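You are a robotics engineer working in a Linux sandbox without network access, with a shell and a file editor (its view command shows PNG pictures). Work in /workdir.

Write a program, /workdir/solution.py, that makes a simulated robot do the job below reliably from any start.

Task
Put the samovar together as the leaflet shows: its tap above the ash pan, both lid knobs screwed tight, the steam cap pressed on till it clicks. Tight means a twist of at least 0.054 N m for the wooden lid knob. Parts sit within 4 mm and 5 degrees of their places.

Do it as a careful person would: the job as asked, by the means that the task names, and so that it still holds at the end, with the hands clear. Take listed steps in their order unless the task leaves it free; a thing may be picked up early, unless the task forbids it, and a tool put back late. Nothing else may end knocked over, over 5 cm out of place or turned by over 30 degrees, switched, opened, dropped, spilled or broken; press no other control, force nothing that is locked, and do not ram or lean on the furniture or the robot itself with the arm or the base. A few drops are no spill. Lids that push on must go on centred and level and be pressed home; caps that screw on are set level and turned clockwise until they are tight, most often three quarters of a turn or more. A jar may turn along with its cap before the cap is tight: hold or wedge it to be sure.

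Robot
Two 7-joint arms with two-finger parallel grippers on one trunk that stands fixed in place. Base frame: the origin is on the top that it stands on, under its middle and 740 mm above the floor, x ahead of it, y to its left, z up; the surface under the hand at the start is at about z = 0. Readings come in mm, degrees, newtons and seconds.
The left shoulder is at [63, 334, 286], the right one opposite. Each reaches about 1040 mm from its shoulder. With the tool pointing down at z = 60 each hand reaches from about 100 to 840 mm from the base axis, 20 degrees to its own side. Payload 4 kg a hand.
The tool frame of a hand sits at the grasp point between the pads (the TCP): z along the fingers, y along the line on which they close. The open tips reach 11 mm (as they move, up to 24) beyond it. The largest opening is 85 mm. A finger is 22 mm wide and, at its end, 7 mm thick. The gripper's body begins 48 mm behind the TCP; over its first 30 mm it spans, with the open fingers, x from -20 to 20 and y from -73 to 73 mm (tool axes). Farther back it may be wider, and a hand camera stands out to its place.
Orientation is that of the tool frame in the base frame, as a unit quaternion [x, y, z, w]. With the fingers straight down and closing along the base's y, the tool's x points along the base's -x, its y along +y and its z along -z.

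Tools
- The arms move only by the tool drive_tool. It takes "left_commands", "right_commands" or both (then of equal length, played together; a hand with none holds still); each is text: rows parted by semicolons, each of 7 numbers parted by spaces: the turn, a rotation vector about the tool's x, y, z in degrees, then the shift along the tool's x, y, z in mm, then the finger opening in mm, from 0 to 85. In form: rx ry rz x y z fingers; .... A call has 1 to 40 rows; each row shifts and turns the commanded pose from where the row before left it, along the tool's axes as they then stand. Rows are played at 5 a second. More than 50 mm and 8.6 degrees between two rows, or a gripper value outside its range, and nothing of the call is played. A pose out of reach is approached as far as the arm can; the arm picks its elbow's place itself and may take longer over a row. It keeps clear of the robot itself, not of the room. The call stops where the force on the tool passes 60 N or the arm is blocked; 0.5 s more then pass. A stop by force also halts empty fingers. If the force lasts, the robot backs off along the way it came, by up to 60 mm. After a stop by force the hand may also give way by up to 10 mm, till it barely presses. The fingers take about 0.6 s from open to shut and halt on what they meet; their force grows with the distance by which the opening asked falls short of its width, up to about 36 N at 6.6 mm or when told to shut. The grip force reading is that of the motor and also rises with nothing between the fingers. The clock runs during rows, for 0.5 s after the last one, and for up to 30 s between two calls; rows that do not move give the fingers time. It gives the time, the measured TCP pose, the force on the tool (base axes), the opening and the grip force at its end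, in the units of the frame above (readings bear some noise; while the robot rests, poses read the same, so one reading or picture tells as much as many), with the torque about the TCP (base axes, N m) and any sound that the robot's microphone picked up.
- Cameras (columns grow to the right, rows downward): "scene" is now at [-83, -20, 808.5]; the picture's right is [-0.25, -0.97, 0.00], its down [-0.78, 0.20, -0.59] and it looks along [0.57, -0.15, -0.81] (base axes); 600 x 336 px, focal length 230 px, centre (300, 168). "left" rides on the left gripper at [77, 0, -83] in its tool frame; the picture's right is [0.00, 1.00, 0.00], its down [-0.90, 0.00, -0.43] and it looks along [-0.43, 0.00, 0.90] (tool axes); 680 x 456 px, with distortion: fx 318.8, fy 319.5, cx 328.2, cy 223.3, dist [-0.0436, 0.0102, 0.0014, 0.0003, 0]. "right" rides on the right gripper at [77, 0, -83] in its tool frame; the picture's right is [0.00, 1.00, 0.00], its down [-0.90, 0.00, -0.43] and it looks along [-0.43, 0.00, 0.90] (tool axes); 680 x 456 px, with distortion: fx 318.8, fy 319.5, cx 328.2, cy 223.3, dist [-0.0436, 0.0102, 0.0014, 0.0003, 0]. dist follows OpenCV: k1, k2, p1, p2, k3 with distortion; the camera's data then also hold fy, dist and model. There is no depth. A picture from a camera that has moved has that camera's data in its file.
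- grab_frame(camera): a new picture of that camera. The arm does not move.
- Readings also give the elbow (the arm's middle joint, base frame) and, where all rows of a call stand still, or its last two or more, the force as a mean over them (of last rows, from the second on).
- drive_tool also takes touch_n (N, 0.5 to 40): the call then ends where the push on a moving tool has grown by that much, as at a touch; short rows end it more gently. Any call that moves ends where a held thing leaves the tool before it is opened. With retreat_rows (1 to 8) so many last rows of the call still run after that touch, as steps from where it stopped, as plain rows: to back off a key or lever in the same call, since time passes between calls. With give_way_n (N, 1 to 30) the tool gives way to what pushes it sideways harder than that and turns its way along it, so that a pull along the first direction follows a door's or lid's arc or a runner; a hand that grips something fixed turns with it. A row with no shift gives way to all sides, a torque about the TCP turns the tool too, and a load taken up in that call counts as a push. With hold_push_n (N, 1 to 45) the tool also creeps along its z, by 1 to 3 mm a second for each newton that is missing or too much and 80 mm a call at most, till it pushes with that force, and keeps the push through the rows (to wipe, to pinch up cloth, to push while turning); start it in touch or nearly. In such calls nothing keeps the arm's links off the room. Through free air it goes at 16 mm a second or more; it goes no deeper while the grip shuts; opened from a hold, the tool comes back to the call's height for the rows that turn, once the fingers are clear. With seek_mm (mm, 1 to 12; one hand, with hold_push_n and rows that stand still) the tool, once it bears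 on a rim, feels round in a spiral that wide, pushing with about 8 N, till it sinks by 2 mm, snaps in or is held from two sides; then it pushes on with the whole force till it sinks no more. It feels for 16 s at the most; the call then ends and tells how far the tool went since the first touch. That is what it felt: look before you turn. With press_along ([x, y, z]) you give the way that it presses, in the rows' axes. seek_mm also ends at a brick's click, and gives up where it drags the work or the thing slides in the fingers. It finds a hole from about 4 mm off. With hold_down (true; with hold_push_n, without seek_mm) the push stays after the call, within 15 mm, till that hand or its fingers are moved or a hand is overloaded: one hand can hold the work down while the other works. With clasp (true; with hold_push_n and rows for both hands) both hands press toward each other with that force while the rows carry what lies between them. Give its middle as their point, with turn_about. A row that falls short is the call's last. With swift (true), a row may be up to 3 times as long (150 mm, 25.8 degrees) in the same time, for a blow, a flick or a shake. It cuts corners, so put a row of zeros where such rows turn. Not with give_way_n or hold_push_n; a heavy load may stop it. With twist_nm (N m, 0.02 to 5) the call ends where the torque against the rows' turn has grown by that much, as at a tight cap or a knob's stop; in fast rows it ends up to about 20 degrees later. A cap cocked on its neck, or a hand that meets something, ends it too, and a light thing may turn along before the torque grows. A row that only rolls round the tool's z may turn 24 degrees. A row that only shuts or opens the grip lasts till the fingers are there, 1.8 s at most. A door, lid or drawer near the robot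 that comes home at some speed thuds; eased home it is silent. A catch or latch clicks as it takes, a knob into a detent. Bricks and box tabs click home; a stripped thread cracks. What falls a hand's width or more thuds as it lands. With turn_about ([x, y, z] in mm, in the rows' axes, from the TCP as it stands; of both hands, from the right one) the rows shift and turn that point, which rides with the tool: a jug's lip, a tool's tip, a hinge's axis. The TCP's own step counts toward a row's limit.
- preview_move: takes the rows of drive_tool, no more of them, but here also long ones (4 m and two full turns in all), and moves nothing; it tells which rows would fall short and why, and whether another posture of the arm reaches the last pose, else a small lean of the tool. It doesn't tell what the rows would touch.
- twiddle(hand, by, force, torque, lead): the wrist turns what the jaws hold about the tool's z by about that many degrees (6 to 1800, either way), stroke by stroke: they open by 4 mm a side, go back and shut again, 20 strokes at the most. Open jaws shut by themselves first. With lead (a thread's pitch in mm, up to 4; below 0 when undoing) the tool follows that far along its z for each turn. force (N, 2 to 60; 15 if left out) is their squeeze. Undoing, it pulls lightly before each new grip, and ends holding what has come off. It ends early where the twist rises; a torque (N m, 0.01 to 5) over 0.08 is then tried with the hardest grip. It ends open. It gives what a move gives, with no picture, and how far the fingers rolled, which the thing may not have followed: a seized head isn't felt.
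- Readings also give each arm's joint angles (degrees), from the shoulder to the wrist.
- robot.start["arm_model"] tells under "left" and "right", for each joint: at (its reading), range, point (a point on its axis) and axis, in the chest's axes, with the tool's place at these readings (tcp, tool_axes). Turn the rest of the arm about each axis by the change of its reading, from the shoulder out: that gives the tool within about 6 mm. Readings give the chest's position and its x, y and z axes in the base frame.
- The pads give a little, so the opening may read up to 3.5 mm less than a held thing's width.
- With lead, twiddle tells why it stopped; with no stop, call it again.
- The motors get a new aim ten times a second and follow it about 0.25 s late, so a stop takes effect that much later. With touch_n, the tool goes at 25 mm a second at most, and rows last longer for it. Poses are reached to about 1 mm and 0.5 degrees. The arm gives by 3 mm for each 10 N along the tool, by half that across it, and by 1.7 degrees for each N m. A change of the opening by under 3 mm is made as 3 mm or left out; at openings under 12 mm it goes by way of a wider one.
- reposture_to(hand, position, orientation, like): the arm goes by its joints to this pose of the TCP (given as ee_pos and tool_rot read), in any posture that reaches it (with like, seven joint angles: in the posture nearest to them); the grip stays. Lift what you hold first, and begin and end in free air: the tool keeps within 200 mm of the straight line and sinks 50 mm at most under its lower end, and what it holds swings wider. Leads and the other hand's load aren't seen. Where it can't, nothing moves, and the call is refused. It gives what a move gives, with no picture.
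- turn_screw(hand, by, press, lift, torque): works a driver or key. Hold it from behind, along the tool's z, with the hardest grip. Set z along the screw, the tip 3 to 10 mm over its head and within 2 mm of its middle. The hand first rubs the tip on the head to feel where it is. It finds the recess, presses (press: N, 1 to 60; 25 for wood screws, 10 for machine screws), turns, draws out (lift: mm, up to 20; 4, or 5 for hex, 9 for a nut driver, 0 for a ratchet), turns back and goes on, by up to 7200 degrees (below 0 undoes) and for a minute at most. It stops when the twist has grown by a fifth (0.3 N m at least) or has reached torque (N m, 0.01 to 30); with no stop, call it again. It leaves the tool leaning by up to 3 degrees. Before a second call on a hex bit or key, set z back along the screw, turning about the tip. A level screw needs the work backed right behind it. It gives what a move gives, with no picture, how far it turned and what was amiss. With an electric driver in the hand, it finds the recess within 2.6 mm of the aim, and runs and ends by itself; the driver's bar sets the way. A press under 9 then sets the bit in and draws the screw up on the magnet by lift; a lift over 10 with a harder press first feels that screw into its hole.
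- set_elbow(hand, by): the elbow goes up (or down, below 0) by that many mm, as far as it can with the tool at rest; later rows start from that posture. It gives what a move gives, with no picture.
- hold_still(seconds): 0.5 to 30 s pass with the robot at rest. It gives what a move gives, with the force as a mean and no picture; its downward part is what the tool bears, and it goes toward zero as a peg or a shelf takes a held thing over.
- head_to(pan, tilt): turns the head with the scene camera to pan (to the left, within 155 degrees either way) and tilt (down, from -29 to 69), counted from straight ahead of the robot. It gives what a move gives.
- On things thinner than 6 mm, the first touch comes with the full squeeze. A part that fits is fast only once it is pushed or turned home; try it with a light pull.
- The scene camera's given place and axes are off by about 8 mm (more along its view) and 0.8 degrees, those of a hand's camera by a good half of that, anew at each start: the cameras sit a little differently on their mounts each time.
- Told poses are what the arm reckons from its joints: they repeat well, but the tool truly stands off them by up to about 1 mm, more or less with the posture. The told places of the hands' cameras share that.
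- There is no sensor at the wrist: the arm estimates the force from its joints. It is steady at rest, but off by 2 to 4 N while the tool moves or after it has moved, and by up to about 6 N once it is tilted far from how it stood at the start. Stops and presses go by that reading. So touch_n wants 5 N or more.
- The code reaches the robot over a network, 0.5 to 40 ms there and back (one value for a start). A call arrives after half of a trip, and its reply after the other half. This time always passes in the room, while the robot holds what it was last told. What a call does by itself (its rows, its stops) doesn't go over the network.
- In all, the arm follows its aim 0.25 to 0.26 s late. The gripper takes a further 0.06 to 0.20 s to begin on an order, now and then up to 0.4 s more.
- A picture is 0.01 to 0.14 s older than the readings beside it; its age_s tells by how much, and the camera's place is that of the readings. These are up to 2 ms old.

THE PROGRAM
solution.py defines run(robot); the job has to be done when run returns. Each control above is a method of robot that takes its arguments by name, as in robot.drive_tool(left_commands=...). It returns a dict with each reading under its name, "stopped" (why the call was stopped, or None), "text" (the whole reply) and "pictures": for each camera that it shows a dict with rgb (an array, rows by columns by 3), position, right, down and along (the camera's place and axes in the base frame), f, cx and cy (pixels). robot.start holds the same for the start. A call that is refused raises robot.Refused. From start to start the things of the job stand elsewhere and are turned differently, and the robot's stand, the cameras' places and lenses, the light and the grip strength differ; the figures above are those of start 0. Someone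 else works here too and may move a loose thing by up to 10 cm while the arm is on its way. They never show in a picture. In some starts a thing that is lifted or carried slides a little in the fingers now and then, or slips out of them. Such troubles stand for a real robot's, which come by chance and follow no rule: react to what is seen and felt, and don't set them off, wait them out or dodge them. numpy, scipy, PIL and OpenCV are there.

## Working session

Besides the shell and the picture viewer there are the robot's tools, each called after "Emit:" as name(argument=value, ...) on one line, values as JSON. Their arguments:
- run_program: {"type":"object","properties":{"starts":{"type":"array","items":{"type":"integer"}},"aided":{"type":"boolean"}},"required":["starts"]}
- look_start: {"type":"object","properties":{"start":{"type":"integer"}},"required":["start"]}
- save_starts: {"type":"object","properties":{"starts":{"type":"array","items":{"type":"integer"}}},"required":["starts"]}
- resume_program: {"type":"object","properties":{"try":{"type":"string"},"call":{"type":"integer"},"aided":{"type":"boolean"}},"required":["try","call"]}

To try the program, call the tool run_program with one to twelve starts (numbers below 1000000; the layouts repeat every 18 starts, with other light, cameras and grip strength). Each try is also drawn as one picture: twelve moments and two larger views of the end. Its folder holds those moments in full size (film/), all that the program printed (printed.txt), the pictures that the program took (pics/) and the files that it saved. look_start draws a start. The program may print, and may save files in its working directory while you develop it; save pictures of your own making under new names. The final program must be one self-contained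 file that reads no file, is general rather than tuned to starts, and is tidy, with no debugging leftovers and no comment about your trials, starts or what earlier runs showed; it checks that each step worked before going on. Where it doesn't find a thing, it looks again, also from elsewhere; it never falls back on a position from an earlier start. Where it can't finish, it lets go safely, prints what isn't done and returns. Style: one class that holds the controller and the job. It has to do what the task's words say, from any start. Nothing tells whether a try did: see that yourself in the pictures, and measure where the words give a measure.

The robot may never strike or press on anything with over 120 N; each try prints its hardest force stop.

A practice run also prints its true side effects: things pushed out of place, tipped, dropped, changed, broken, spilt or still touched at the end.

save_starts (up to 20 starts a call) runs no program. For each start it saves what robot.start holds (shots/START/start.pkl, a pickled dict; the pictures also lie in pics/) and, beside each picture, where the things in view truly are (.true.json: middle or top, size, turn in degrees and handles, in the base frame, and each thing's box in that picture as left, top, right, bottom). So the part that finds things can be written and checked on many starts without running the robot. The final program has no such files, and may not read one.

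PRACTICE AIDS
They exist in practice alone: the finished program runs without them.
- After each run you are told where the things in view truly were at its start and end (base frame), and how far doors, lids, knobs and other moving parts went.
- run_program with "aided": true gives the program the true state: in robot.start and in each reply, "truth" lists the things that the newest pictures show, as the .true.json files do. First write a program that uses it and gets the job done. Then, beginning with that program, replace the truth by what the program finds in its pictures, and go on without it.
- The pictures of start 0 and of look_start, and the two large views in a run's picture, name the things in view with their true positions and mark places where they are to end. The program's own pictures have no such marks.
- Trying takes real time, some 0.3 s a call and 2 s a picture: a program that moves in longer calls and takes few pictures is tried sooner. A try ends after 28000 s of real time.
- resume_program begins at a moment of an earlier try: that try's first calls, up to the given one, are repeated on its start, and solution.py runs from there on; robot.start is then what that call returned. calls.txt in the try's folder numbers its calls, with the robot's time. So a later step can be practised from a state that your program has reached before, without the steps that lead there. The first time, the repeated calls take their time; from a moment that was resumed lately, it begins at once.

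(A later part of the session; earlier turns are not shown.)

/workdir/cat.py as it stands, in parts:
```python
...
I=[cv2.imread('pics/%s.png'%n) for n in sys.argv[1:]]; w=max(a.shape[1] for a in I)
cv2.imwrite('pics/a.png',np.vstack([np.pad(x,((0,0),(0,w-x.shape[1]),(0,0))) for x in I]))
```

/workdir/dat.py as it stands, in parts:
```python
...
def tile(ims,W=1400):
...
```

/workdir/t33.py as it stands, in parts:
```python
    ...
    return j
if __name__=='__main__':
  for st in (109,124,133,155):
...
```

Emit:
run_program(starts=[300,301,302,303,304,305,306,307,308,309,310,311])

```text
start 300: the program ran to its end; ended at 1152 s after 567 calls; force stops 0; side effects: none; picture: runs/031_start300/film.png
truly, at the start (base frame, mm): samovar foot middle [493.0, -167.0, 42.0], turned 80.0 degrees; fire grate middle [615.0, -440.0, 22.0], turned 93.0 degrees; samovar boiler middle [453.0, -425.0, 71.0], turned 93.0 degrees; flue pipe middle [402.0, -565.0, 83.0], turned 93.0 degrees; boiler lid middle [435.0, 15.0, 19.0], turned 90.0 degrees; teapot crown middle [565.0, -10.0, 29.0], turned 90.0 degrees; porcelain teapot middle [510.0, 170.0, 41.0], turned 180.0 degrees; tea strainer middle [635.0, 150.0, 29.0], turned 90.0 degrees; teapot lid middle [389.0, 170.0, 23.0], turned 90.0 degrees; ash pan middle [608.0, -336.0, 21.0], turned 93.0 degrees; tap plug middle [499.0, -562.0, 35.0], turned 93.0 degrees; wooden lid knob middle [640.0, -35.0, 21.0], turned 90.0 degrees; wooden lid knob middle [640.0, 20.0, 21.0], turned 90.0 degrees; steam cap middle [640.0, 75.0, 17.0], turned 90.0 degrees; teapot board middle [515.0, 90.0, 4.0], turned 90.0 degrees; boiler board middle [507.0, -447.0, 11.0], turned 93.0 degrees
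truly, at the end (base frame, mm): samovar foot middle [493.0, -167.0, 42.0], turned 80.0 degrees; samovar boiler middle [519.0, -172.0, 135.0], turned 79.0 degrees; boiler lid middle [492.0, -168.0, 201.0], turned 79.0 degrees; teapot crown middle [492.0, -167.0, 249.0], turned 80.0 degrees; porcelain teapot middle [493.0, -166.0, 295.0], turned 80.0 degrees; tea strainer middle [493.0, -167.0, 317.0], turned 78.0 degrees; teapot lid middle [493.0, -167.0, 346.0], turned 50.0 degrees; tap plug middle [585.0, -185.0, 128.0], turned 80.0 degrees; wooden lid knob middle [484.0, -214.0, 216.0], turned 12.0 degrees; teal t-shirt middle [184.0, -661.0, 31.0], its own corners (two of the hem, then the upper outer ends) [[150.0, -633.0, 2.0], [208.0, -644.0, 1.0], [270.0, -629.0, 1.0], [136.0, -698.0, 1.0]], the middle of its top edge [241.0, -676.0, 22.0], 20% lying open; boiler board middle [507.0, -447.0, 11.0], turned 93.0 degrees
Setback with the teapot: it is not where it was.
The samovar is assembled.

start 301: the program ran to its end; ended at 1068 s after 553 calls; force stops 0; side effects: none; picture: runs/031_start301/film.png
truly, at the start (base frame, mm): samovar foot middle [474.0, -192.0, 42.0], turned 101.0 degrees; fire grate middle [628.0, -447.0, 22.0], turned 91.0 degrees; samovar boiler middle [466.0, -425.0, 71.0], turned 91.0 degrees; flue pipe middle [410.0, -564.0, 83.0], turned 91.0 degrees; boiler lid middle [448.0, 21.0, 19.0], turned 93.0 degrees; teapot crown middle [579.0, 2.0, 29.0], turned 93.0 degrees; porcelain teapot middle [517.0, 179.0, 41.0], turned -177.0 degrees; tea strainer middle [642.0, 165.0, 29.0], turned 93.0 degrees; teapot lid middle [396.0, 174.0, 23.0], turned 93.0 degrees; ash pan middle [624.0, -342.0, 21.0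], turned 91.0 degrees; tap plug middle [507.0, -565.0, 35.0], turned 91.0 degrees; wooden lid knob middle [655.0, -20.0, 21.0], turned 93.0 degrees; wooden lid knob middle [653.0, 35.0, 21.0], turned 93.0 degrees; steam cap middle [651.0, 90.0, 17.0], turned 93.0 degrees; boiler board middle [520.0, -449.0, 11.0], turned 91.0 degrees; samovar leaflet middle [238.0, 101.0, 133.0], turned 90.0 degrees
truly, at the end (base frame, mm): samovar foot middle [492.0, -203.0, 42.0], turned 114.0 degrees; fire grate middle [492.0, -203.0, 76.0], turned 152.0 degrees; samovar boiler middle [517.0, -192.0, 135.0], turned 113.0 degrees; flue pipe middle [492.0, -203.0, 167.0], turned 140.0 degrees; boiler lid middle [493.0, -203.0, 201.0], turned 111.0 degrees; teapot crown middle [492.0, -203.0, 249.0], turned 56.0 degrees; porcelain teapot middle [492.0, -202.0, 295.0], turned 113.0 degrees; tea strainer middle [492.0, -203.0, 317.0], turned 85.0 degrees; teapot lid middle [493.0, -203.0, 346.0], turned 56.0 degrees; ash pan middle [522.0, -190.0, 33.0], turned 114.0 degrees; wooden lid knob middle [509.0, -246.0, 216.0], turned 46.0 degrees; wooden lid knob middle [476.0, -159.0, 216.0], turned 44.0 degrees; steam cap middle [452.0, -218.0, 212.0], turned 40.0 degrees; teal t-shirt middle [184.0, -661.0, 31.0], its own corners (two of the hem, then the upper outer ends) [[150.0, -633.0, 2.0], [208.0, -644.0, 1.0], [270.0, -629.0, 1.0], [136.0, -698.0, 1.0]], the middle of its top edge [241.0, -676.0, 22.0], 20% lying open; boiler board middle [520.0, -449.0, 11.0], turned 91.0 degrees
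The samovar is assembled.

start 302: the program ran to its end; ended at 1089 s after 551 calls; force stops 0; side effects: none; picture: runs/031_start302/film.png
truly, at the start (base frame, mm): samovar foot middle [496.0, -201.0, 42.0], turned 83.0 degrees; fire grate middle [619.0, -459.0, 22.0], turned 89.0 degrees; samovar boiler middle [459.0, -430.0, 71.0], turned 89.0 degrees; flue pipe middle [397.0, -566.0, 83.0], turned 89.0 degrees; boiler lid middle [435.0, 15.0, 19.0], turned 90.0 degrees; teapot crown middle [565.0, -10.0, 29.0], turned 90.0 degrees; porcelain teapot middle [510.0, 170.0, 41.0], turned 180.0 degrees; tea strainer middle [635.0, 150.0, 29.0], turned 90.0 degrees; teapot lid middle [389.0, 170.0, 23.0], turned 90.0 degrees; ash pan middle [621.0, -354.0, 21.0], turned 89.0 degrees; tap plug middle [494.0, -571.0, 35.0], turned 89.0 degrees; wooden lid knob middle [640.0, -35.0, 21.0], turned 90.0 degrees; wooden lid knob middle [640.0, 20.0, 21.0], turned 90.0 degrees; steam cap middle [640.0, 75.0, 17.0], turned 90.0 degrees; teapot board middle [515.0, 90.0, 4.0], turned 90.0 degrees; boiler board middle [511.0, -457.0, 11.0], turned 89.0 degrees
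truly, at the end (base frame, mm): samovar foot middle [500.0, -214.0, 42.0], turned 90.0 degrees; fire grate middle [500.0, -214.0, 76.0], turned 140.0 degrees; samovar boiler middle [527.0, -214.0, 135.0], turned 91.0 degrees; flue pipe middle [500.0, -215.0, 167.0], turned 142.0 degrees; boiler lid middle [500.0, -214.0, 201.0], turned 90.0 degrees; teapot crown middle [500.0, -214.0, 249.0], turned 56.0 degrees; porcelain teapot middle [501.0, -214.0, 295.0], turned 91.0 degrees; tea strainer middle [500.0, -213.0, 317.0], turned 60.0 degrees; teapot lid middle [500.0, -213.0, 346.0], turned 60.0 degrees; ash pan middle [535.0, -214.0, 33.0], turned 90.0 degrees; wooden lid knob middle [500.0, -261.0, 216.0], turned 20.0 degrees; wooden lid knob middle [500.0, -167.0, 216.0], turned 105.0 degrees; steam cap middle [456.0, -214.0, 212.0], turned 14.0 degrees; teal t-shirt middle [184.0, -661.0, 31.0], its own corners (two of the hem, then the upper outer ends) [[150.0, -633.0, 2.0], [208.0, -644.0, 1.0], [270.0, -629.0, 1.0], [136.0, -698.0, 1.0]], the middle of its top edge [241.0, -676.0, 22.0], 20% lying open; boiler board middle [511.0, -457.0, 11.0], turned 89.0 degrees
The samovar is assembled.

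start 303: the program ran to its end; ended at 1132 s after 565 calls; force stops 0; side effects: none; picture: runs/031_start303/film.png
truly, at the start (base frame, mm): samovar foot middle [505.0, -216.0, 42.0], turned 91.0 degrees; fire grate middle [610.0, -456.0, 22.0], turned 91.0 degrees; samovar boiler middle [449.0, -434.0, 71.0], turned 91.0 degrees; flue pipe middle [392.0, -572.0, 83.0], turned 91.0 degrees; boiler lid middle [448.0, 12.0, 19.0], turned 90.0 degrees; teapot crown middle [578.0, -13.0, 29.0], turned 90.0 degrees; porcelain teapot middle [523.0, 167.0, 41.0], turned -180.0 degrees; tea strainer middle [648.0, 147.0, 29.0], turned 90.0 degrees; teapot lid middle [402.0, 167.0, 23.0], turned 90.0 degrees; ash pan middle [608.0, -351.0, 21.0], turned 91.0 degrees; tap plug middle [489.0, -573.0, 35.0], turned 91.0 degrees; wooden lid knob middle [653.0, -38.0, 21.0], turned 90.0 degrees; wooden lid knob middle [653.0, 17.0, 21.0], turned 90.0 degrees; steam cap middle [653.0, 72.0, 17.0], turned 90.0 degrees; boiler board middle [502.0, -458.0, 11.0], turned 91.0 degrees; teapot board middle [528.0, 87.0, 4.0], turned 90.0 degrees
truly, at the end (base frame, mm): samovar foot middle [505.0, -216.0, 42.0], turned 91.0 degrees; fire grate middle [505.0, -216.0, 76.0], turned 129.0 degrees; samovar boiler middle [532.0, -215.0, 135.0], turned 91.0 degrees; flue pipe middle [505.0, -216.0, 167.0], turned 162.0 degrees; boiler lid middle [505.0, -216.0, 201.0], turned 90.0 degrees; teapot crown middle [505.0, -216.0, 249.0], turned 48.0 degrees; porcelain teapot middle [505.0, -216.0, 295.0], turned 91.0 degrees; tea strainer middle [504.0, -216.0, 317.0], turned 61.0 degrees; teapot lid middle [504.0, -216.0, 346.0], turned 61.0 degrees;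 ash pan middle [524.0, -216.0, 33.0], turned 91.0 degrees; tap plug middle [599.0, -214.0, 128.0], turned 92.0 degrees; wooden lid knob middle [505.0, -263.0, 216.0], turned 24.0 degrees; wooden lid knob middle [505.0, -169.0, 216.0], turned 112.0 degrees; steam cap middle [461.0, -216.0, 212.0], turned 22.0 degrees; teal t-shirt middle [184.0, -661.0, 31.0], its own corners (two of the hem, then the upper outer ends) [[150.0, -633.0, 2.0], [208.0, -644.0, 1.0], [270.0, -629.0, 1.0], [136.0, -698.0, 1.0]], the middle of its top edge [241.0, -676.0, 22.0], 20% lying open; boiler board middle [502.0, -458.0, 11.0], turned 91.0 degrees
Setback with the ash pan: it slipped out of the fingers.
Setback with the grate: it slipped out of the fingers.
The samovar is assembled.

start 304: the program ran to its end; ended at 1158 s after 564 calls; force stops 0; side effects: none; picture: runs/031_start304/film.png
truly, at the start (base frame, mm): samovar foot middle [514.0, -176.0, 42.0], turned 109.0 degrees; fire grate middle [618.0, -460.0, 22.0], turned 92.0 degrees; samovar boiler middle [457.0, -439.0, 71.0], turned 92.0 degrees; flue pipe middle [402.0, -578.0, 83.0], turned 92.0 degrees; boiler lid middle [433.0, 20.0, 19.0], turned 89.0 degrees; teapot crown middle [563.0, -8.0, 29.0], turned 89.0 degrees; porcelain teapot middle [512.0, 173.0, 41.0], turned 179.0 degrees; tea strainer middle [636.0, 150.0, 29.0], turned 89.0 degrees; teapot lid middle [391.0, 176.0, 23.0], turned 89.0 degrees; ash pan middle [614.0, -355.0, 21.0], turned 92.0 degrees; tap plug middle [499.0, -578.0, 35.0], turned 92.0 degrees; wooden lid knob middle [637.0, -35.0, 21.0], turned 89.0 degrees; wooden lid knob middle [638.0, 20.0, 21.0], turned 89.0 degrees; steam cap middle [640.0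, 75.0, 17.0], turned 89.0 degrees; boiler board middle [511.0, -463.0, 11.0], turned 92.0 degrees; teapot board middle [515.0, 93.0, 4.0], turned 89.0 degrees
truly, at the end (base frame, mm): samovar foot middle [514.0, -176.0, 42.0], turned 109.0 degrees; samovar boiler middle [540.0, -168.0, 135.0], turned 109.0 degrees; boiler lid middle [514.0, -176.0, 201.0], turned 109.0 degrees; teapot crown middle [514.0, -176.0, 249.0], turned 112.0 degrees; porcelain teapot middle [515.0, -175.0, 295.0], turned 109.0 degrees; tea strainer middle [513.0, -175.0, 317.0], turned 77.0 degrees; teapot lid middle [513.0, -175.0, 346.0], turned 47.0 degrees; tap plug middle [604.0, -146.0, 128.0], turned 108.0 degrees; wooden lid knob middle [499.0, -132.0, 216.0], turned 37.0 degrees; teal t-shirt middle [184.0, -661.0, 31.0], its own corners (two of the hem, then the upper outer ends) [[150.0, -633.0, 2.0], [208.0, -644.0, 1.0], [270.0, -629.0, 1.0], [136.0, -698.0, 1.0]], the middle of its top edge [241.0, -676.0, 22.0], 20% lying open; boiler board middle [511.0, -463.0, 11.0], turned 92.0 degrees
Setback with the crown: it is not where it was.
The samovar is assembled.

start 305: the program ran to its end; ended at 1104 s after 553 calls; force stops 0; side effects: none; picture: runs/031_start305/film.png
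truly, at the start (base frame, mm): samovar foot middle [499.0, -180.0, 42.0], turned 57.0 degrees; fire grate middle [623.0, -450.0, 22.0], turned 90.0 degrees; samovar boiler middle [462.0, -425.0, 71.0], turned 90.0 degrees; flue pipe middle [403.0, -562.0, 83.0], turned 90.0 degrees; boiler lid middle [427.0, 24.0, 19.0], turned 88.0 degrees; teapot crown middle [556.0, -6.0, 29.0], turned 88.0 degrees; porcelain teapot middle [508.0, 176.0, 41.0], turned 178.0 degrees; tea strainer middle [632.0, 152.0, 29.0], turned 88.0 degrees; teapot lid middle [387.0, 181.0, 23.0], turned 88.0 degrees; ash pan middle [622.0, -345.0, 21.0], turned 90.0 degrees; tap plug middle [500.0, -565.0, 35.0], turned 90.0 degrees; wooden lid knob middle [630.0, -33.0, 21.0], turned 88.0 degrees; wooden lid knob middle [632.0, 22.0, 21.0], turned 88.0 degrees; steam cap middle [635.0, 76.0, 17.0], turned 88.0 degrees; teapot board middle [510.0, 96.0, 4.0], turned 88.0 degrees; boiler board middle [515.0, -450.0, 11.0], turned 90.0 degrees
truly, at the end (base frame, mm): samovar foot middle [598.0, -177.0, 42.0], turned 59.0 degrees; fire grate middle [598.0, -177.0, 76.0], turned 132.0 degrees; samovar boiler middle [621.0, -190.0, 135.0], turned 59.0 degrees; flue pipe middle [598.0, -176.0, 167.0], turned 147.0 degrees; boiler lid middle [599.0, -177.0, 201.0], turned 57.0 degrees; teapot crown middle [598.0, -176.0, 249.0], turned 56.0 degrees; porcelain teapot middle [597.0, -176.0, 295.0], turned 59.0 degrees; tea strainer middle [596.0, -177.0, 317.0], turned 87.0 degrees; teapot lid middle [597.0, -176.0, 346.0], turned 57.0 degrees; ash pan middle [614.0, -187.0, 33.0], turned 59.0 degrees; wooden lid knob middle [573.0, -216.0, 216.0], turned 126.0 degrees; wooden lid knob middle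 [624.0, -137.0, 216.0], turned 81.0 degrees; steam cap middle [562.0, -153.0, 212.0], turned -13.0 degrees; teal t-shirt middle [184.0, -661.0, 31.0], its own corners (two of the hem, then the upper outer ends) [[150.0, -633.0, 2.0], [208.0, -644.0, 1.0], [270.0, -629.0, 1.0], [136.0, -698.0, 1.0]], the middle of its top edge [241.0, -676.0, 22.0], 20% lying open; boiler board middle [515.0, -450.0, 11.0], turned 90.0 degrees
Setback with the ash pan: the samovar has been moved.
The samovar is assembled.

start 306: the program ran to its end; ended at 808 s after 499 calls; force stops 0; side effects: none; picture: runs/031_start306/film.png
truly, at the start (base frame, mm): samovar foot middle [506.0, -165.0, 42.0], turned 58.0 degrees; fire grate middle [609.0, -456.0, 22.0], turned 89.0 degrees; samovar boiler middle [449.0, -428.0, 71.0], turned 89.0 degrees; flue pipe middle [388.0, -564.0, 83.0], turned 89.0 degrees; boiler lid middle [445.0, 39.0, 19.0], turned 90.0 degrees; teapot crown middle [575.0, 13.0, 29.0], turned 90.0 degrees; porcelain teapot middle [521.0, 193.0, 41.0], turned 180.0 degrees; tea strainer middle [646.0, 172.0, 29.0], turned 90.0 degrees; teapot lid middle [400.0, 194.0, 23.0], turned 90.0 degrees; ash pan middle [610.0, -351.0, 21.0], turned 89.0 degrees; tap plug middle [485.0, -569.0, 35.0], turned 89.0 degrees; wooden lid knob middle [650.0, -13.0, 21.0], turned 90.0 degrees; wooden lid knob middle [650.0, 42.0, 21.0], turned 90.0 degrees; steam cap middle [651.0, 97.0, 17.0], turned 90.0 degrees; boiler board middle [501.0, -454.0, 11.0], turned 89.0 degrees; teapot board middle [526.0, 113.0, 4.0], turned 90.0 degrees
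truly, at the end (base frame, mm): samovar foot middle [507.0, -165.0, 42.0], turned 59.0 degrees; fire grate middle [507.0, -165.0, 76.0], turned 131.0 degrees; samovar boiler middle [498.0, -44.0, 65.0], turned 128.0 degrees; flue pipe middle [505.0, 82.0, 76.0], turned -171.0 degrees; boiler lid middle [504.0, 116.0, 41.0], turned -51.0 degrees; teapot crown middle [615.0, 38.0, 38.0], turned 112.0 degrees; porcelain teapot middle [522.0, 195.0, 41.0], turned 179.0 degrees; tea strainer middle [646.0, 173.0, 29.0], turned 90.0 degrees; teapot lid middle [400.0, 194.0, 23.0], turned 90.0 degrees; ash pan middle [523.0, -175.0, 33.0], turned 59.0 degrees; tap plug middle [559.0, -32.0, 37.0], turned 172.0 degrees; wooden lid knob middle [639.0, -5.0, 21.0], turned 118.0 degrees; wooden lid knob middle [666.0, 39.0, 21.0], turned 90.0 degrees; teal t-shirt middle [184.0, -661.0, 31.0], its own corners (two of the hem, then the upper outer ends) [[150.0, -633.0, 2.0], [208.0, -644.0, 1.0], [270.0, -629.0, 1.0], [136.0, -698.0, 1.0]], the middle of its top edge [241.0, -676.0, 22.0], 20% lying open; boiler board middle [501.0, -454.0, 11.0], turned 89.0 degrees
Setback with the left knob: it is not where it was.
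Setback with the left knob: it is not where it was.
Setback with the left knob: it is not where it was.
Setback with the left knob: the grip is not as it should be.
Setback with the left knob: the samovar has been moved.
Stopped: the lid cannot be found.
Not done: the left knob is not on, the right knob is not on, the crown is not on, the teapot is not on, the strainer is not on, the teapot lid is not on.

start 307: the program ran to its end; ended at 1172 s after 582 calls; force stops 0; side effects: none; picture: runs/031_start307/film.png
truly, at the start (base frame, mm): samovar foot middle [503.0, -195.0, 42.0], turned 73.0 degrees; fire grate middle [608.0, -451.0, 22.0], turned 91.0 degrees; samovar boiler middle [447.0, -428.0, 71.0], turned 91.0 degrees; flue pipe middle [389.0, -566.0, 83.0], turned 91.0 degrees; boiler lid middle [439.0, 22.0, 19.0], turned 89.0 degrees; teapot crown middle [568.0, -4.0, 29.0], turned 89.0 degrees; porcelain teapot middle [515.0, 176.0, 41.0], turned 179.0 degrees; tea strainer middle [640.0, 155.0, 29.0], turned 89.0 degrees; teapot lid middle [394.0, 177.0, 23.0], turned 89.0 degrees; ash pan middle [605.0, -346.0, 21.0], turned 91.0 degrees; tap plug middle [486.0, -568.0, 35.0], turned 91.0 degrees; wooden lid knob middle [643.0, -30.0, 21.0], turned 89.0 degrees; wooden lid knob middle [644.0, 25.0, 21.0], turned 89.0 degrees; steam cap middle [644.0, 80.0, 17.0], turned 89.0 degrees; teapot board middle [519.0, 96.0, 4.0], turned 89.0 degrees; boiler board middle [500.0, -453.0, 11.0], turned 91.0 degrees
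truly, at the end (base frame, mm): samovar foot middle [503.0, -195.0, 42.0], turned 73.0 degrees; fire grate middle [502.0, -195.0, 76.0], turned 109.0 degrees; samovar boiler middle [528.0, -203.0, 135.0], turned 72.0 degrees; flue pipe middle [502.0, -195.0, 167.0], turned 161.0 degrees; boiler lid middle [501.0, -195.0, 201.0], turned 70.0 degrees; teapot crown middle [502.0, -194.0, 249.0], turned 72.0 degrees; porcelain teapot middle [503.0, -195.0, 295.0], turned 73.0 degrees; tea strainer middle [502.0, -194.0, 317.0], turned 73.0 degrees; teapot lid middle [501.0, -195.0, 346.0], turned 41.0 degrees; ash pan middle [521.0, -201.0, 33.0], turned 73.0 degrees; tap plug middle [592.0, -224.0, 128.0], turned 72.0 degrees; wooden lid knob middle [485.0, -239.0, 216.0], turned -1.0 degrees; wooden lid knob middle [518.0, -151.0, 216.0], turned 160.0 degrees; steam cap middle [460.0, -180.0, 212.0], turned 2.0 degrees; teal t-shirt middle [184.0, -661.0, 31.0], its own corners (two of the hem, then the upper outer ends) [[150.0, -633.0, 2.0], [208.0, -644.0, 1.0], [270.0, -629.0, 1.0], [136.0, -698.0, 1.0]], the middle of its top edge [241.0, -676.0, 22.0], 20% lying open; boiler board middle [500.0, -453.0, 11.0], turned 91.0 degrees
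The samovar is assembled.

start 308: the program ran to its end; ended at 1060 s after 531 calls; force stops 0; side effects: none; picture: runs/031_start308/film.png
truly, at the start (base frame, mm): samovar foot middle [474.0, -212.0, 42.0], turned 100.0 degrees; fire grate middle [614.0, -462.0, 22.0], turned 90.0 degrees; samovar boiler middle [453.0, -437.0, 71.0], turned 90.0 degrees; flue pipe middle [394.0, -575.0, 83.0], turned 90.0 degrees; boiler lid middle [443.0, 16.0, 19.0], turned 90.0 degrees; teapot crown middle [573.0, -9.0, 29.0], turned 90.0 degrees; porcelain teapot middle [519.0, 171.0, 41.0], turned 180.0 degrees; tea strainer middle [643.0, 151.0, 29.0], turned 90.0 degrees; teapot lid middle [397.0, 171.0, 23.0], turned 90.0 degrees; ash pan middle [613.0, -357.0, 21.0], turned 90.0 degrees; tap plug middle [491.0, -577.0, 35.0], turned 90.0 degrees; wooden lid knob middle [648.0, -34.0, 21.0], turned 90.0 degrees; wooden lid knob middle [648.0, 21.0, 21.0], turned 90.0 degrees; steam cap middle [648.0, 76.0, 17.0], turned 90.0 degrees; teapot board middle [523.0, 91.0, 4.0], turned 90.0 degrees; boiler board middle [506.0, -462.0, 11.0], turned 90.0 degrees
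truly, at the end (base frame, mm): samovar foot middle [474.0, -212.0, 42.0], turned 100.0 degrees; fire grate middle [474.0, -212.0, 76.0], turned 135.0 degrees; samovar boiler middle [501.0, -206.0, 135.0], turned 101.0 degrees; flue pipe middle [474.0, -211.0, 167.0], turned 128.0 degrees; boiler lid middle [475.0, -211.0, 201.0], turned 102.0 degrees; teapot crown middle [475.0, -211.0, 249.0], turned 69.0 degrees; porcelain teapot middle [475.0, -211.0, 295.0], turned 99.0 degrees; tea strainer middle [473.0, -211.0, 317.0], turned 68.0 degrees; teapot lid middle [473.0, -211.0, 346.0], turned 39.0 degrees; ash pan middle [493.0, -210.0, 33.0], turned 100.0 degrees; wooden lid knob middle [485.0, -257.0, 216.0], turned 39.0 degrees; wooden lid knob middle [465.0, -165.0, 216.0], turned 35.0 degrees; steam cap middle [432.0, -220.0, 212.0], turned 32.0 degrees; teal t-shirt middle [184.0, -661.0, 31.0], its own corners (two of the hem, then the upper outer ends) [[150.0, -633.0, 2.0], [208.0, -644.0, 1.0], [270.0, -629.0, 1.0], [136.0, -698.0, 1.0]], the middle of its top edge [241.0, -676.0, 22.0], 20% lying open; boiler board middle [506.0, -462.0, 11.0], turned 90.0 degrees
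The samovar is assembled.

start 309: the program ran to its end; ended at 1168 s after 601 calls; force stops 0; side effects: none; picture: runs/031_start309/film.png
truly, at the start (base frame, mm): samovar foot middle [511.0, -157.0, 42.0], turned 94.0 degrees; fire grate middle [616.0, -458.0, 22.0], turned 88.0 degrees; samovar boiler middle [456.0, -427.0, 71.0], turned 88.0 degrees; flue pipe middle [392.0, -562.0, 83.0], turned 88.0 degrees; boiler lid middle [435.0, 15.0, 19.0], turned 90.0 degrees; teapot crown middle [565.0, -10.0, 29.0], turned 90.0 degrees; porcelain teapot middle [510.0, 170.0, 41.0], turned 180.0 degrees; tea strainer middle [635.0, 150.0, 29.0], turned 90.0 degrees; teapot lid middle [389.0, 170.0, 23.0], turned 90.0 degrees; ash pan middle [619.0, -353.0, 21.0], turned 88.0 degrees; tap plug middle [489.0, -568.0, 35.0], turned 88.0 degrees; wooden lid knob middle [640.0, -35.0, 21.0], turned 90.0 degrees; wooden lid knob middle [640.0, 20.0, 21.0], turned 90.0 degrees; steam cap middle [640.0, 75.0, 17.0], turned 90.0 degrees; boiler board middle [508.0, -454.0, 11.0], turned 88.0 degrees; samovar leaflet middle [235.0, 95.0, 133.0], turned 88.0 degrees
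truly, at the end (base frame, mm): samovar foot middle [453.0, -167.0, 42.0], turned 95.0 degrees; fire grate middle [453.0, -167.0, 76.0], turned 130.0 degrees; samovar boiler middle [481.0, -164.0, 135.0], turned 95.0 degrees; flue pipe middle [454.0, -167.0, 167.0], turned 169.0 degrees; boiler lid middle [454.0, -167.0, 201.0], turned 96.0 degrees; teapot crown middle [454.0, -167.0, 249.0], turned 64.0 degrees; porcelain teapot middle [454.0, -168.0, 295.0], turned 95.0 degrees; tea strainer middle [453.0, -168.0, 317.0], turned 94.0 degrees; teapot lid middle [452.0, -168.0, 346.0], turned 67.0 degrees; ash pan middle [472.0, -165.0, 33.0], turned 95.0 degrees; wooden lid knob middle [459.0, -214.0, 216.0], turned 27.0 degrees; wooden lid knob middle [449.0, -120.0, 216.0], turned 116.0 degrees; steam cap middle [411.0, -172.0, 212.0], turned 26.0 degrees; teal t-shirt middle [184.0, -661.0, 31.0], its own corners (two of the hem, then the upper outer ends) [[150.0, -633.0, 2.0], [208.0, -644.0, 1.0], [270.0, -629.0, 1.0], [136.0, -698.0, 1.0]], the middle of its top edge [241.0, -676.0, 22.0], 20% lying open; boiler board middle [508.0, -454.0, 11.0], turned 88.0 degrees
Setback with the ash pan: the samovar has been moved.
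Setback with the flue pipe: it slipped out of the fingers.
The samovar is assembled.

start 310: the program ran to its end; ended at 1209 s after 640 calls; force stops 0; side effects: none; picture: runs/031_start310/film.png
truly, at the start (base frame, mm): samovar foot middle [502.0, -197.0, 42.0], turned 104.0 degrees; fire grate middle [615.0, -466.0, 22.0], turned 87.0 degrees; samovar boiler middle [456.0, -433.0, 71.0], turned 87.0 degrees; flue pipe middle [390.0, -567.0, 83.0], turned 87.0 degrees; boiler lid middle [449.0, 22.0, 19.0], turned 91.0 degrees; teapot crown middle [580.0, -1.0, 29.0], turned 91.0 degrees; porcelain teapot middle [522.0, 178.0, 41.0], turned -179.0 degrees; tea strainer middle [648.0, 160.0, 29.0], turned 91.0 degrees; teapot lid middle [401.0, 176.0, 23.0], turned 91.0 degrees; ash pan middle [620.0, -361.0, 21.0], turned 87.0 degrees; tap plug middle [487.0, -575.0, 35.0], turned 87.0 degrees; wooden lid knob middle [655.0, -25.0, 21.0], turned 91.0 degrees; wooden lid knob middle [654.0, 30.0, 21.0], turned 91.0 degrees; steam cap middle [654.0, 85.0, 17.0], turned 91.0 degrees; teapot board middle [528.0, 98.0, 4.0], turned 91.0 degrees; boiler board middle [508.0, -460.0, 11.0], turned 87.0 degrees
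truly, at the end (base frame, mm): samovar foot middle [502.0, -197.0, 42.0], turned 104.0 degrees; samovar boiler middle [529.0, -190.0, 135.0], turned 104.0 degrees; flue pipe middle [502.0, -197.0, 167.0], turned 126.0 degrees; boiler lid middle [503.0, -197.0, 201.0], turned 102.0 degrees; teapot crown middle [503.0, -197.0, 249.0], turned 80.0 degrees; porcelain teapot middle [502.0, -197.0, 295.0], turned 104.0 degrees; tea strainer middle [503.0, -198.0, 317.0], turned 78.0 degrees; teapot lid middle [503.0, -198.0, 346.0], turned 44.0 degrees; ash pan middle [520.0, -193.0, 33.0], turned 104.0 degrees; wooden lid knob middle [513.0, -242.0, 216.0], turned 32.0 degrees; wooden lid knob middle [493.0, -151.0, 216.0], turned 33.0 degrees; steam cap middle [460.0, -206.0, 212.0], turned 33.0 degrees; teal t-shirt middle [184.0, -661.0, 31.0], its own corners (two of the hem, then the upper outer ends) [[150.0, -633.0, 2.0], [208.0, -644.0, 1.0], [270.0, -629.0, 1.0], [136.0, -698.0, 1.0]], the middle of its top edge [241.0, -676.0, 22.0], 20% lying open; boiler board middle [508.0, -460.0, 11.0], turned 87.0 degrees
Setback with the lid: it slipped out of the fingers.
The samovar is assembled.

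start 311: the program ran to its end; ended at 1156 s after 577 calls; force stops 0; side effects: none; picture: runs/031_start311/film.png
truly, at the start (base frame, mm): samovar foot middle [378.0, 84.0, 42.0], turned 56.0 degrees; fire grate middle [268.0, -197.0, 22.0], turned 46.0 degrees; samovar boiler middle [171.0, -66.0, 71.0], turned 46.0 degrees; flue pipe middle [33.0, -122.0, 83.0], turned 46.0 degrees; boiler lid middle [469.0, 257.0, 19.0], turned 52.0 degrees; teapot crown middle [556.0, 157.0, 29.0], turned 52.0 degrees; porcelain teapot middle [624.0, 332.0, 41.0], turned 142.0 degrees; tea strainer middle [710.0, 239.0, 29.0], turned 52.0 degrees; teapot lid middle [529.0, 407.0, 23.0], turned 52.0 degrees; ash pan middle [341.0, -121.0, 21.0], turned 46.0 degrees; tap plug middle [100.0, -192.0, 35.0], turned 46.0 degrees; wooden lid knob middle [599.0, 91.0, 21.0], turned 52.0 degrees; wooden lid knob middle [634.0, 134.0, 21.0], turned 52.0 degrees; steam cap middle [668.0, 177.0, 17.0], turned 52.0 degrees; boiler board middle [191.0, -121.0, 11.0], turned 46.0 degrees; teapot board middle [579.0, 267.0, 4.0], turned 52.0 degrees
truly, at the end (base frame, mm): samovar foot middle [382.0, 67.0, 42.0], turned 71.0 degrees; samovar boiler middle [407.0, 58.0, 135.0], turned 71.0 degrees; flue pipe middle [381.0, 67.0, 167.0], turned 89.0 degrees; boiler lid middle [382.0, 68.0, 201.0], turned 70.0 degrees; teapot crown middle [381.0, 67.0, 249.0], turned 32.0 degrees; porcelain teapot middle [381.0, 67.0, 295.0], turned 70.0 degrees; tea strainer middle [382.0, 67.0, 317.0], turned 32.0 degrees; teapot lid middle [383.0, 67.0, 346.0], turned 2.0 degrees; ash pan middle [411.0, 56.0, 33.0], turned 70.0 degrees; tap plug middle [470.0, 36.0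, 128.0], turned 70.0 degrees; wooden lid knob middle [366.0, 23.0, 216.0], turned 33.0 degrees; wooden lid knob middle [397.0, 112.0, 216.0], turned 8.0 degrees; steam cap middle [340.0, 82.0, 212.0], turned 1.0 degrees; samovar leaflet middle [374.0, 519.0, 133.0], turned 43.0 degrees
Setback with the boiler: it does not sit right.
The samovar is assembled.
```

```bash
cd /workdir; ls runs/031_start302 runs/031_start302/film; head -c 1500 runs/031_start302/calls.txt; cat fin.py; cat lg.py
```

```text
runs/031_start302:
calls.txt
film
film.png
pics
printed.txt
solution.py

runs/031_start302/film:
00_0s.png
01_38s.png
02_63s.png
03_134s.png
04_187s.png
05_264s.png
06_336s.png
07_472s.png
08_659s.png
09_875s.png
10_972s.png
11_1089s.png
1 2.0 s drive_tool
2 3.4 s drive_tool
3 7.1 s drive_tool
4 12.5 s reposture_to
5 13.2 s drive_tool
6 15.1 s reposture_to
7 15.8 s drive_tool
8 15.8 s grab_frame
9 18.9 s drive_tool
10 18.9 s grab_frame
11 21.8 s drive_tool
12 21.9 s grab_frame
13 24.8 s drive_tool
14 24.8 s grab_frame
15 27.0 s drive_tool
16 32.9 s reposture_to
17 33.6 s drive_tool
18 36.2 s drive_tool
19 38.0 s reposture_to
20 38.7 s drive_tool
21 38.8 s grab_frame
22 41.7 s drive_tool
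23 41.7 s grab_frame
24 44.7 s drive_tool
25 44.7 s grab_frame
26 47.6 s drive_tool
27 47.7 s grab_frame
28 50.4 s reposture_to
29 51.1 s drive_tool
30 51.1 s grab_frame
31 54.0 s drive_tool
32 54.1 s grab_frame
33 57.0 s drive_tool
34 57.0 s grab_frame
35 60.0 s drive_tool
36 60.0 s grab_frame
37 63.4 s reposture_to
38 64.1 s drive_tool
39 64.2 s grab_frame
40 67.1 s drive_tool
41 67.1 s grab_frame
42 70.1 s drive_tool
43 70.1 s grab_frame
44 73.1 s drive_tool
45 73.1 s grab_frame
46 105.4 s drive_tool
47 108.6 s reposture_to
48 109.3 s drive_tool
49 109.3 s grab_frame
50 111.8 s reposture_to
51 113.1 s drive_tool
52 113.2 s grab_frame
53 114.5 s drive_tool
54 116.4 s drive_tool
55 117.4 s drive_tool
56 117.4 s grab_frame
57 119.1 s drive_tool
58 120.5 s reposture_to
59 121.2 s drive_tool
60 121.3 s grab_frame
61 123.0 s drive_tool
62 123.0 s grab_frame
63 125.5 s drive_tool
64 127.0 s drive_tool
65 127.0 s grab_frame
66 128.0 s drive_tool
67 133.5 s drive_tool
68 133.5 s grab_frame
69 134.5 s drive_tool
70 138.4 s drive_tool"""final offsets: python fin.py RUNPREFIX   (each part vs its base / vs the foot; last truth seen)"""
from off import *
import sys
for run in sorted(glob.glob('runs/%s*'%sys.argv[1])):
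    try: shots=pickle.load(open(run+'/shots.pkl','rb'))
    except Exception: print(run[5:],'no shots'); continue
    last={}; knobs=[]
    for s in shots:
        for t in s['truth']:
            k=TRUE.get(t['name'])
            if k and k!='knob': last[k]=t
    if 'foot' not in last: continue
    P={k:true_pose(t) for k,t in last.items()}; nominal={'foot':P['foot']}; out=[]
    for st in STEPS:
        nominal[st.name]=nominal[st.base]@frame(st.seat)
        if st.name not in P: continue
        a=inverse(P[st.base]@frame(st.seat))@P[st.name]; b=inverse(nominal[st.name])@P[st.name]
        round_base=st.base in ('flue pipe','crown','strainer')
        y='' if st.alike is ALL_ROUND or st.name=='grate' else ' y%.0f'%wrap(yaw_of(b),360/len(st.alike))
        out.append('%s %.1f/%.1f%s%s'%(st.name.split()[-1][:4] if st.name!='teapot lid' else 'tlid',np.linalg.norm(a[:3,3]),np.linalg.norm(b[:3,3]),y,' T%d'%last[st.name]['tilt'] if last[st.name]['tilt']>1 else ''))
    print(run[9:],'|'.join(out))
"""lg.py RUN FROM TO : compact call log"""
import re,sys,numpy as np
np.set_printoptions(precision=1,suppress=True,linewidth=200)
txt=open(f'runs/{sys.argv[1]}/log.txt').read(); hand='right'
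for m in re.finditer(r'^(\d+) (\w+) (\{.*?) -> (.*?)(?=^\d+ \w+ \{|\Z)',txt,re.S|re.M):
    n=int(m[1]); h=re.search(r"'(left|right)",m[3]); hand=h[1] if h else hand
    if not int(sys.argv[2])<=n<=int(sys.argv[3]) or m[2]=='grab_frame': continue
    g=lambda k:(re.search(hand+'_'+k+r': (.*)',m[4]) or [0,''])[1]
    rest=' '.join(l for l in m[4].split('\n') if l and not re.match(r'(left_|right_|time_s|chest|head)',l))
    a=re.search(r"position': (\[.*?\])",m[3]); a=np.array(eval(a[1])) if a else m[3][20:66] if m[2]=='drive_tool' else ''
    print(n,m[2][:5],a,(re.search(r'time_s: (\S+)',m[4]) or [0,''])[1],g('ee_pos'),'F',g('ft_force'),'T',g('wrist_torque'),'w',g('width'),rest[:200])
```

View /workdir/runs/031_start302/film.png

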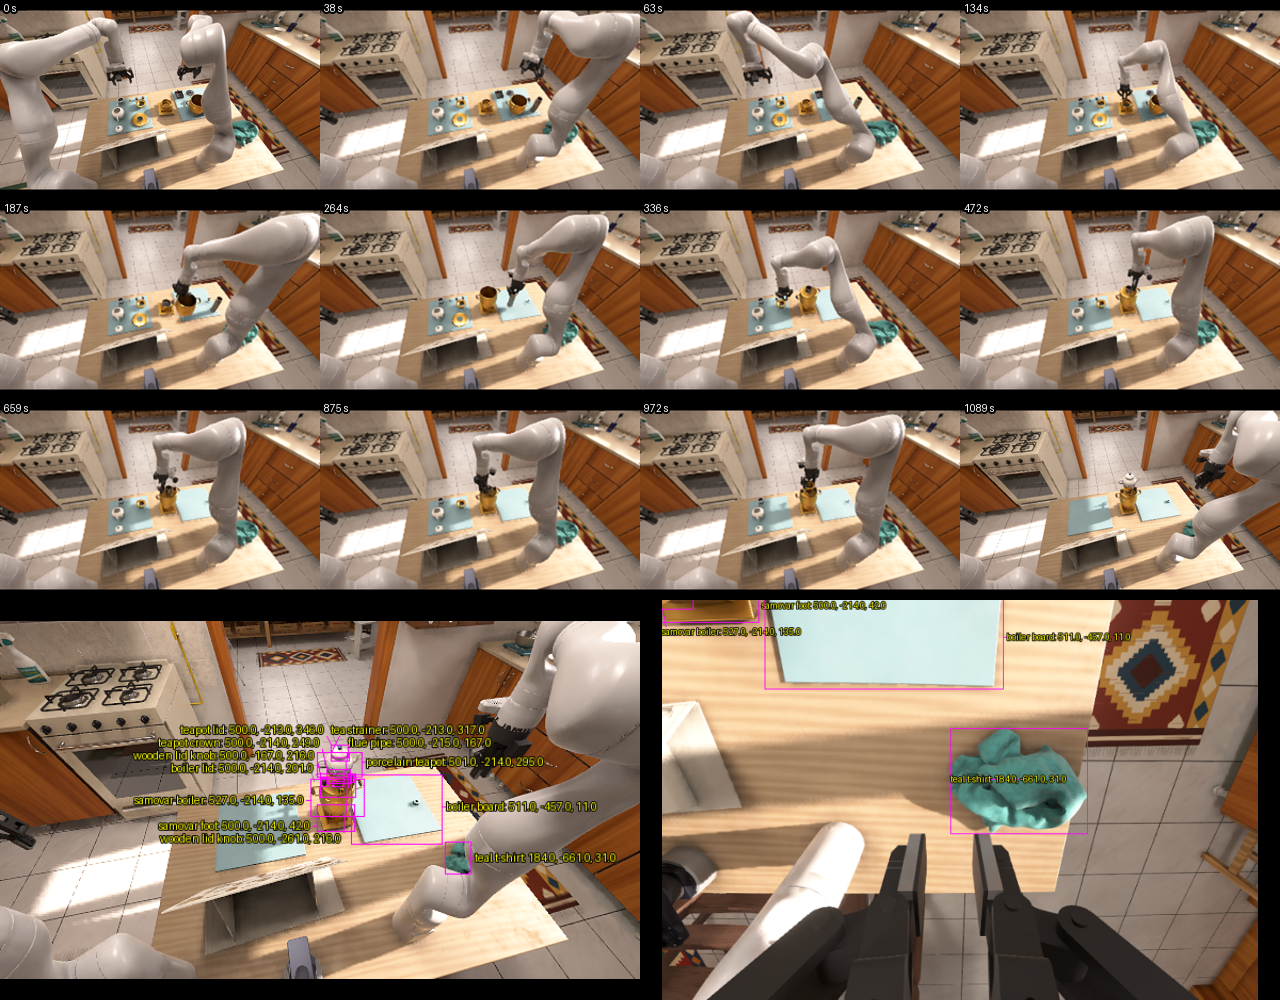

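```bash
cd /workdir; sed -n 64,100p runs/031_start302/calls.txt | tr '\n' ';'; ls runs/031_start302/pics | grep png | sed -n 14,40p | tr '\n' ' '; cat runs/031_start302/pics/$(ls runs/031_start302/pics | grep json | sed -n 20p) | head -c 600; cat off.py | head -40
```

```text
64 127.0 s drive_tool;65 127.0 s grab_frame;66 128.0 s drive_tool;67 133.5 s drive_tool;68 133.5 s grab_frame;69 134.5 s drive_tool;70 138.4 s drive_tool;71 139.4 s drive_tool;72 140.9 s drive_tool;73 142.4 s drive_tool;74 142.4 s grab_frame;75 145.6 s reposture_to;76 146.8 s drive_tool;77 146.8 s grab_frame;78 148.2 s drive_tool;79 149.9 s drive_tool;80 151.8 s drive_tool;81 151.8 s grab_frame;82 153.5 s drive_tool;83 155.4 s reposture_to;84 156.7 s reposture_to;85 157.4 s drive_tool;86 157.4 s grab_frame;87 159.3 s drive_tool;88 159.3 s grab_frame;89 161.2 s drive_tool;90 161.2 s grab_frame;91 162.2 s drive_tool;92 166.6 s drive_tool;93 166.6 s grab_frame;94 167.7 s drive_tool;95 169.2 s drive_tool;96 170.5 s drive_tool;97 170.5 s grab_frame;98 173.1 s reposture_to;99 174.4 s reposture_to;100 175.5 s drive_tool;043_right.png 045_right.png 049_right.png 051_right.png 054_right.png 056_right.png 061_right.png 065_right.png 069_right.png 074_right.png 076_right.png 080_right.png 084_right.png 091_right.png 094_right.png 099_right.png 104_right.png 107_right.png 109_right.png 112_right.png 117_right.png 121_right.png 126_right.png 132_right.png 134_right.png 136_right.png 139_right.png {"position": [651.8, -220.5, 215.5], "right": [-0.1213, -0.9927, -0.0013], "down": [-0.5925, 0.0714, 0.8023], "along": [-0.7963, 0.098, -0.5968], "f": 318.8, "cx": 328.2, "cy": 223.3, "fy": 319.5, "dist": [-0.0436, 0.0102, 0.0014, 0.0003, 0], "model": "radial", "age_s": 0.035}"""offline helpers: from off import *"""
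import glob,json,pickle,time,re
for f in sorted(glob.glob('src/*.py')): exec(open(f).read())
STATE=''; exec(open('dev.py').read().split('class Spy')[0])
import dat
np.set_printoptions(precision=2,suppress=True,linewidth=200)
def mount_of(c): return frame(c[:3],c[3:])
def load_run(run,only=None):
    shots=pickle.load(open(f'runs/{run}/shots.pkl','rb'))
    files=sorted([f for f in glob.glob(f'runs/{run}/pics/*.png') if not f.split('/')[-1].startswith('000_') and 'scene' not in f],key=lambda f:int(f.split('/')[-1].split('_')[0])); files=files[:len(shots)] if shots[0]['n']<20 else files[-len(shots):]
    V={}
    for s,f in zip(shots,files):
        if only is not None and s['n'] not in only: continue
        p=json.load(open(f[:-4]+'.json')); p['position']=carry(s['tool'],CAMERA); p['rgb']=cv2.imread(f)[...,::-1]
        v=make_view(p,mount_of(s['mount'])); v.hand=s['hand']; v.tool=s['tool']; v.screens=[(hand_body(round(s['w'])),s['tool'])]; v.s=s; v.n=s['n']; V[s['n']]=v
    return V
def truths(*lists):
    out={}
    for l in lists:
        for t in l or []:
            k=TRUE.get(t['name'])
            if k=='knob': k='knob%d'%min([i for i in range(9) if 'knob%d'%i not in out or np.linalg.norm(out['knob%d'%i][:2,3]-t['centre'][:2])<5])
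            if k: out[k]=true_pose(t)
    return out
def kind_of(k): return 'knob' if 'knob' in k else k
def overlay(v,items,focus=None,W=None,margin=12):
    """items: (body,pose) list; focus: index of the item to zoom on"""
    P=[]
    for i,(b,T) in enumerate(items):
        idx,w=shown_edges(v,b,T,[x for j,x in enumerate(items) if j!=i]); P.append((project(v,carry(T,b.rows[idx,:3])),w))
    lo,hi,k=np.zeros(2),v.size-1.,1
    if focus is not None and len(P[focus][0]): lo=P[focus][0].min(0)-margin; hi=P[focus][0].max(0)+margin
    if W: k=W/(hi-lo).max()
    im=cv2.warpAffine(v.rgb[...,::-1].copy(),np.array([[-k,0,hi[0]*k],[0,-k,hi[1]*k]]),tuple(((hi-lo)*k).astype(int).tolist()),flags=cv2.INTER_CUBIC)
    for px,w in P:
        for p,ww in zip((hi-px)*k,w): cv2.circle(im,tuple(np.round(p*8).astype(int).tolist()),7,(255,0,255) if ww==1 else (255,255,0),-1,cv2.LINE_AA,3)
    cv2.putText(im,str(getattr(v,'n','')),(2,12),0,.45,(0,0,255)); return im
def show(ims,name='a',W=1400): cv2.imwrite(f'pics/{name}.png',dat.tile(ims,W))
STARTS=(0,2,5,6,8,10,11,16,21,23,35,41)
def survey_of(st):
```

```bash
cd /workdir; cat > pv.py <<'E'
"""pv.py RUN FROM TO [scale] : pictures of a final-file run by call number"""
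import sys,glob,cv2,numpy as np,dat
def pics(run):
    ns=[int(l.split()[0]) for l in open(f'runs/{run}/calls.txt') if 'grab_frame' in l]
    fs=sorted([f for f in glob.glob(f'runs/{run}/pics/*.png') if not f.split('/')[-1].startswith('000_') and 'scene' not in f],key=lambda f:int(f.split('/')[-1].split('_')[0]))
    return dict(zip(ns,fs))
if __name__=='__main__':
    k=float(sys.argv[4]) if len(sys.argv)>4 else .5; ims=[]
    for n,f in pics(sys.argv[1]).items():
        if int(sys.argv[2])<=n<=int(sys.argv[3]):
            im=cv2.resize(cv2.imread(f)[::-1,::-1],None,fx=k,fy=k,interpolation=cv2.INTER_AREA); cv2.putText(im,str(n),(2,14),0,.5,(0,0,255),2); ims.append(im)
    cv2.imwrite('pics/a.png',dat.tile(ims,1400))
E
python pv.py 031_start302 60 97
```

```text
(no output)
```

View /workdir/pics/a.png

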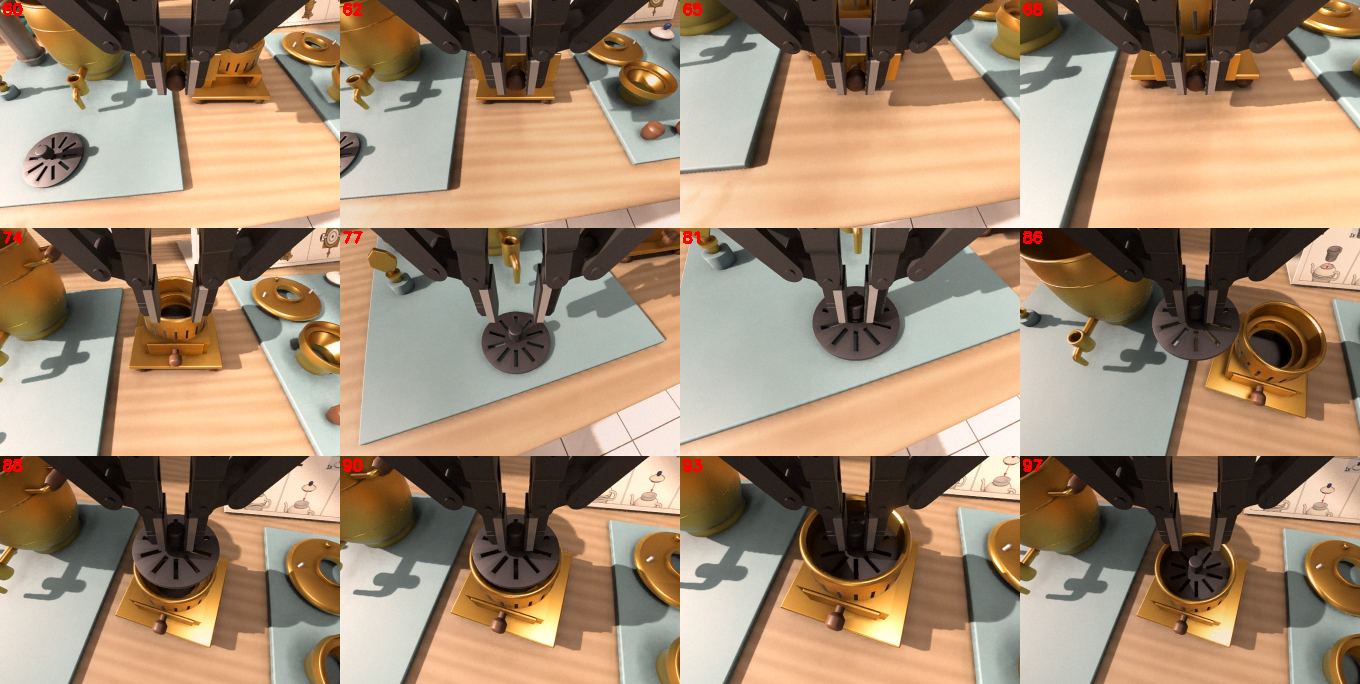

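```bash
cd /workdir; python pv.py 031_start302 104 200 0.34
```

```text
(no output)
```

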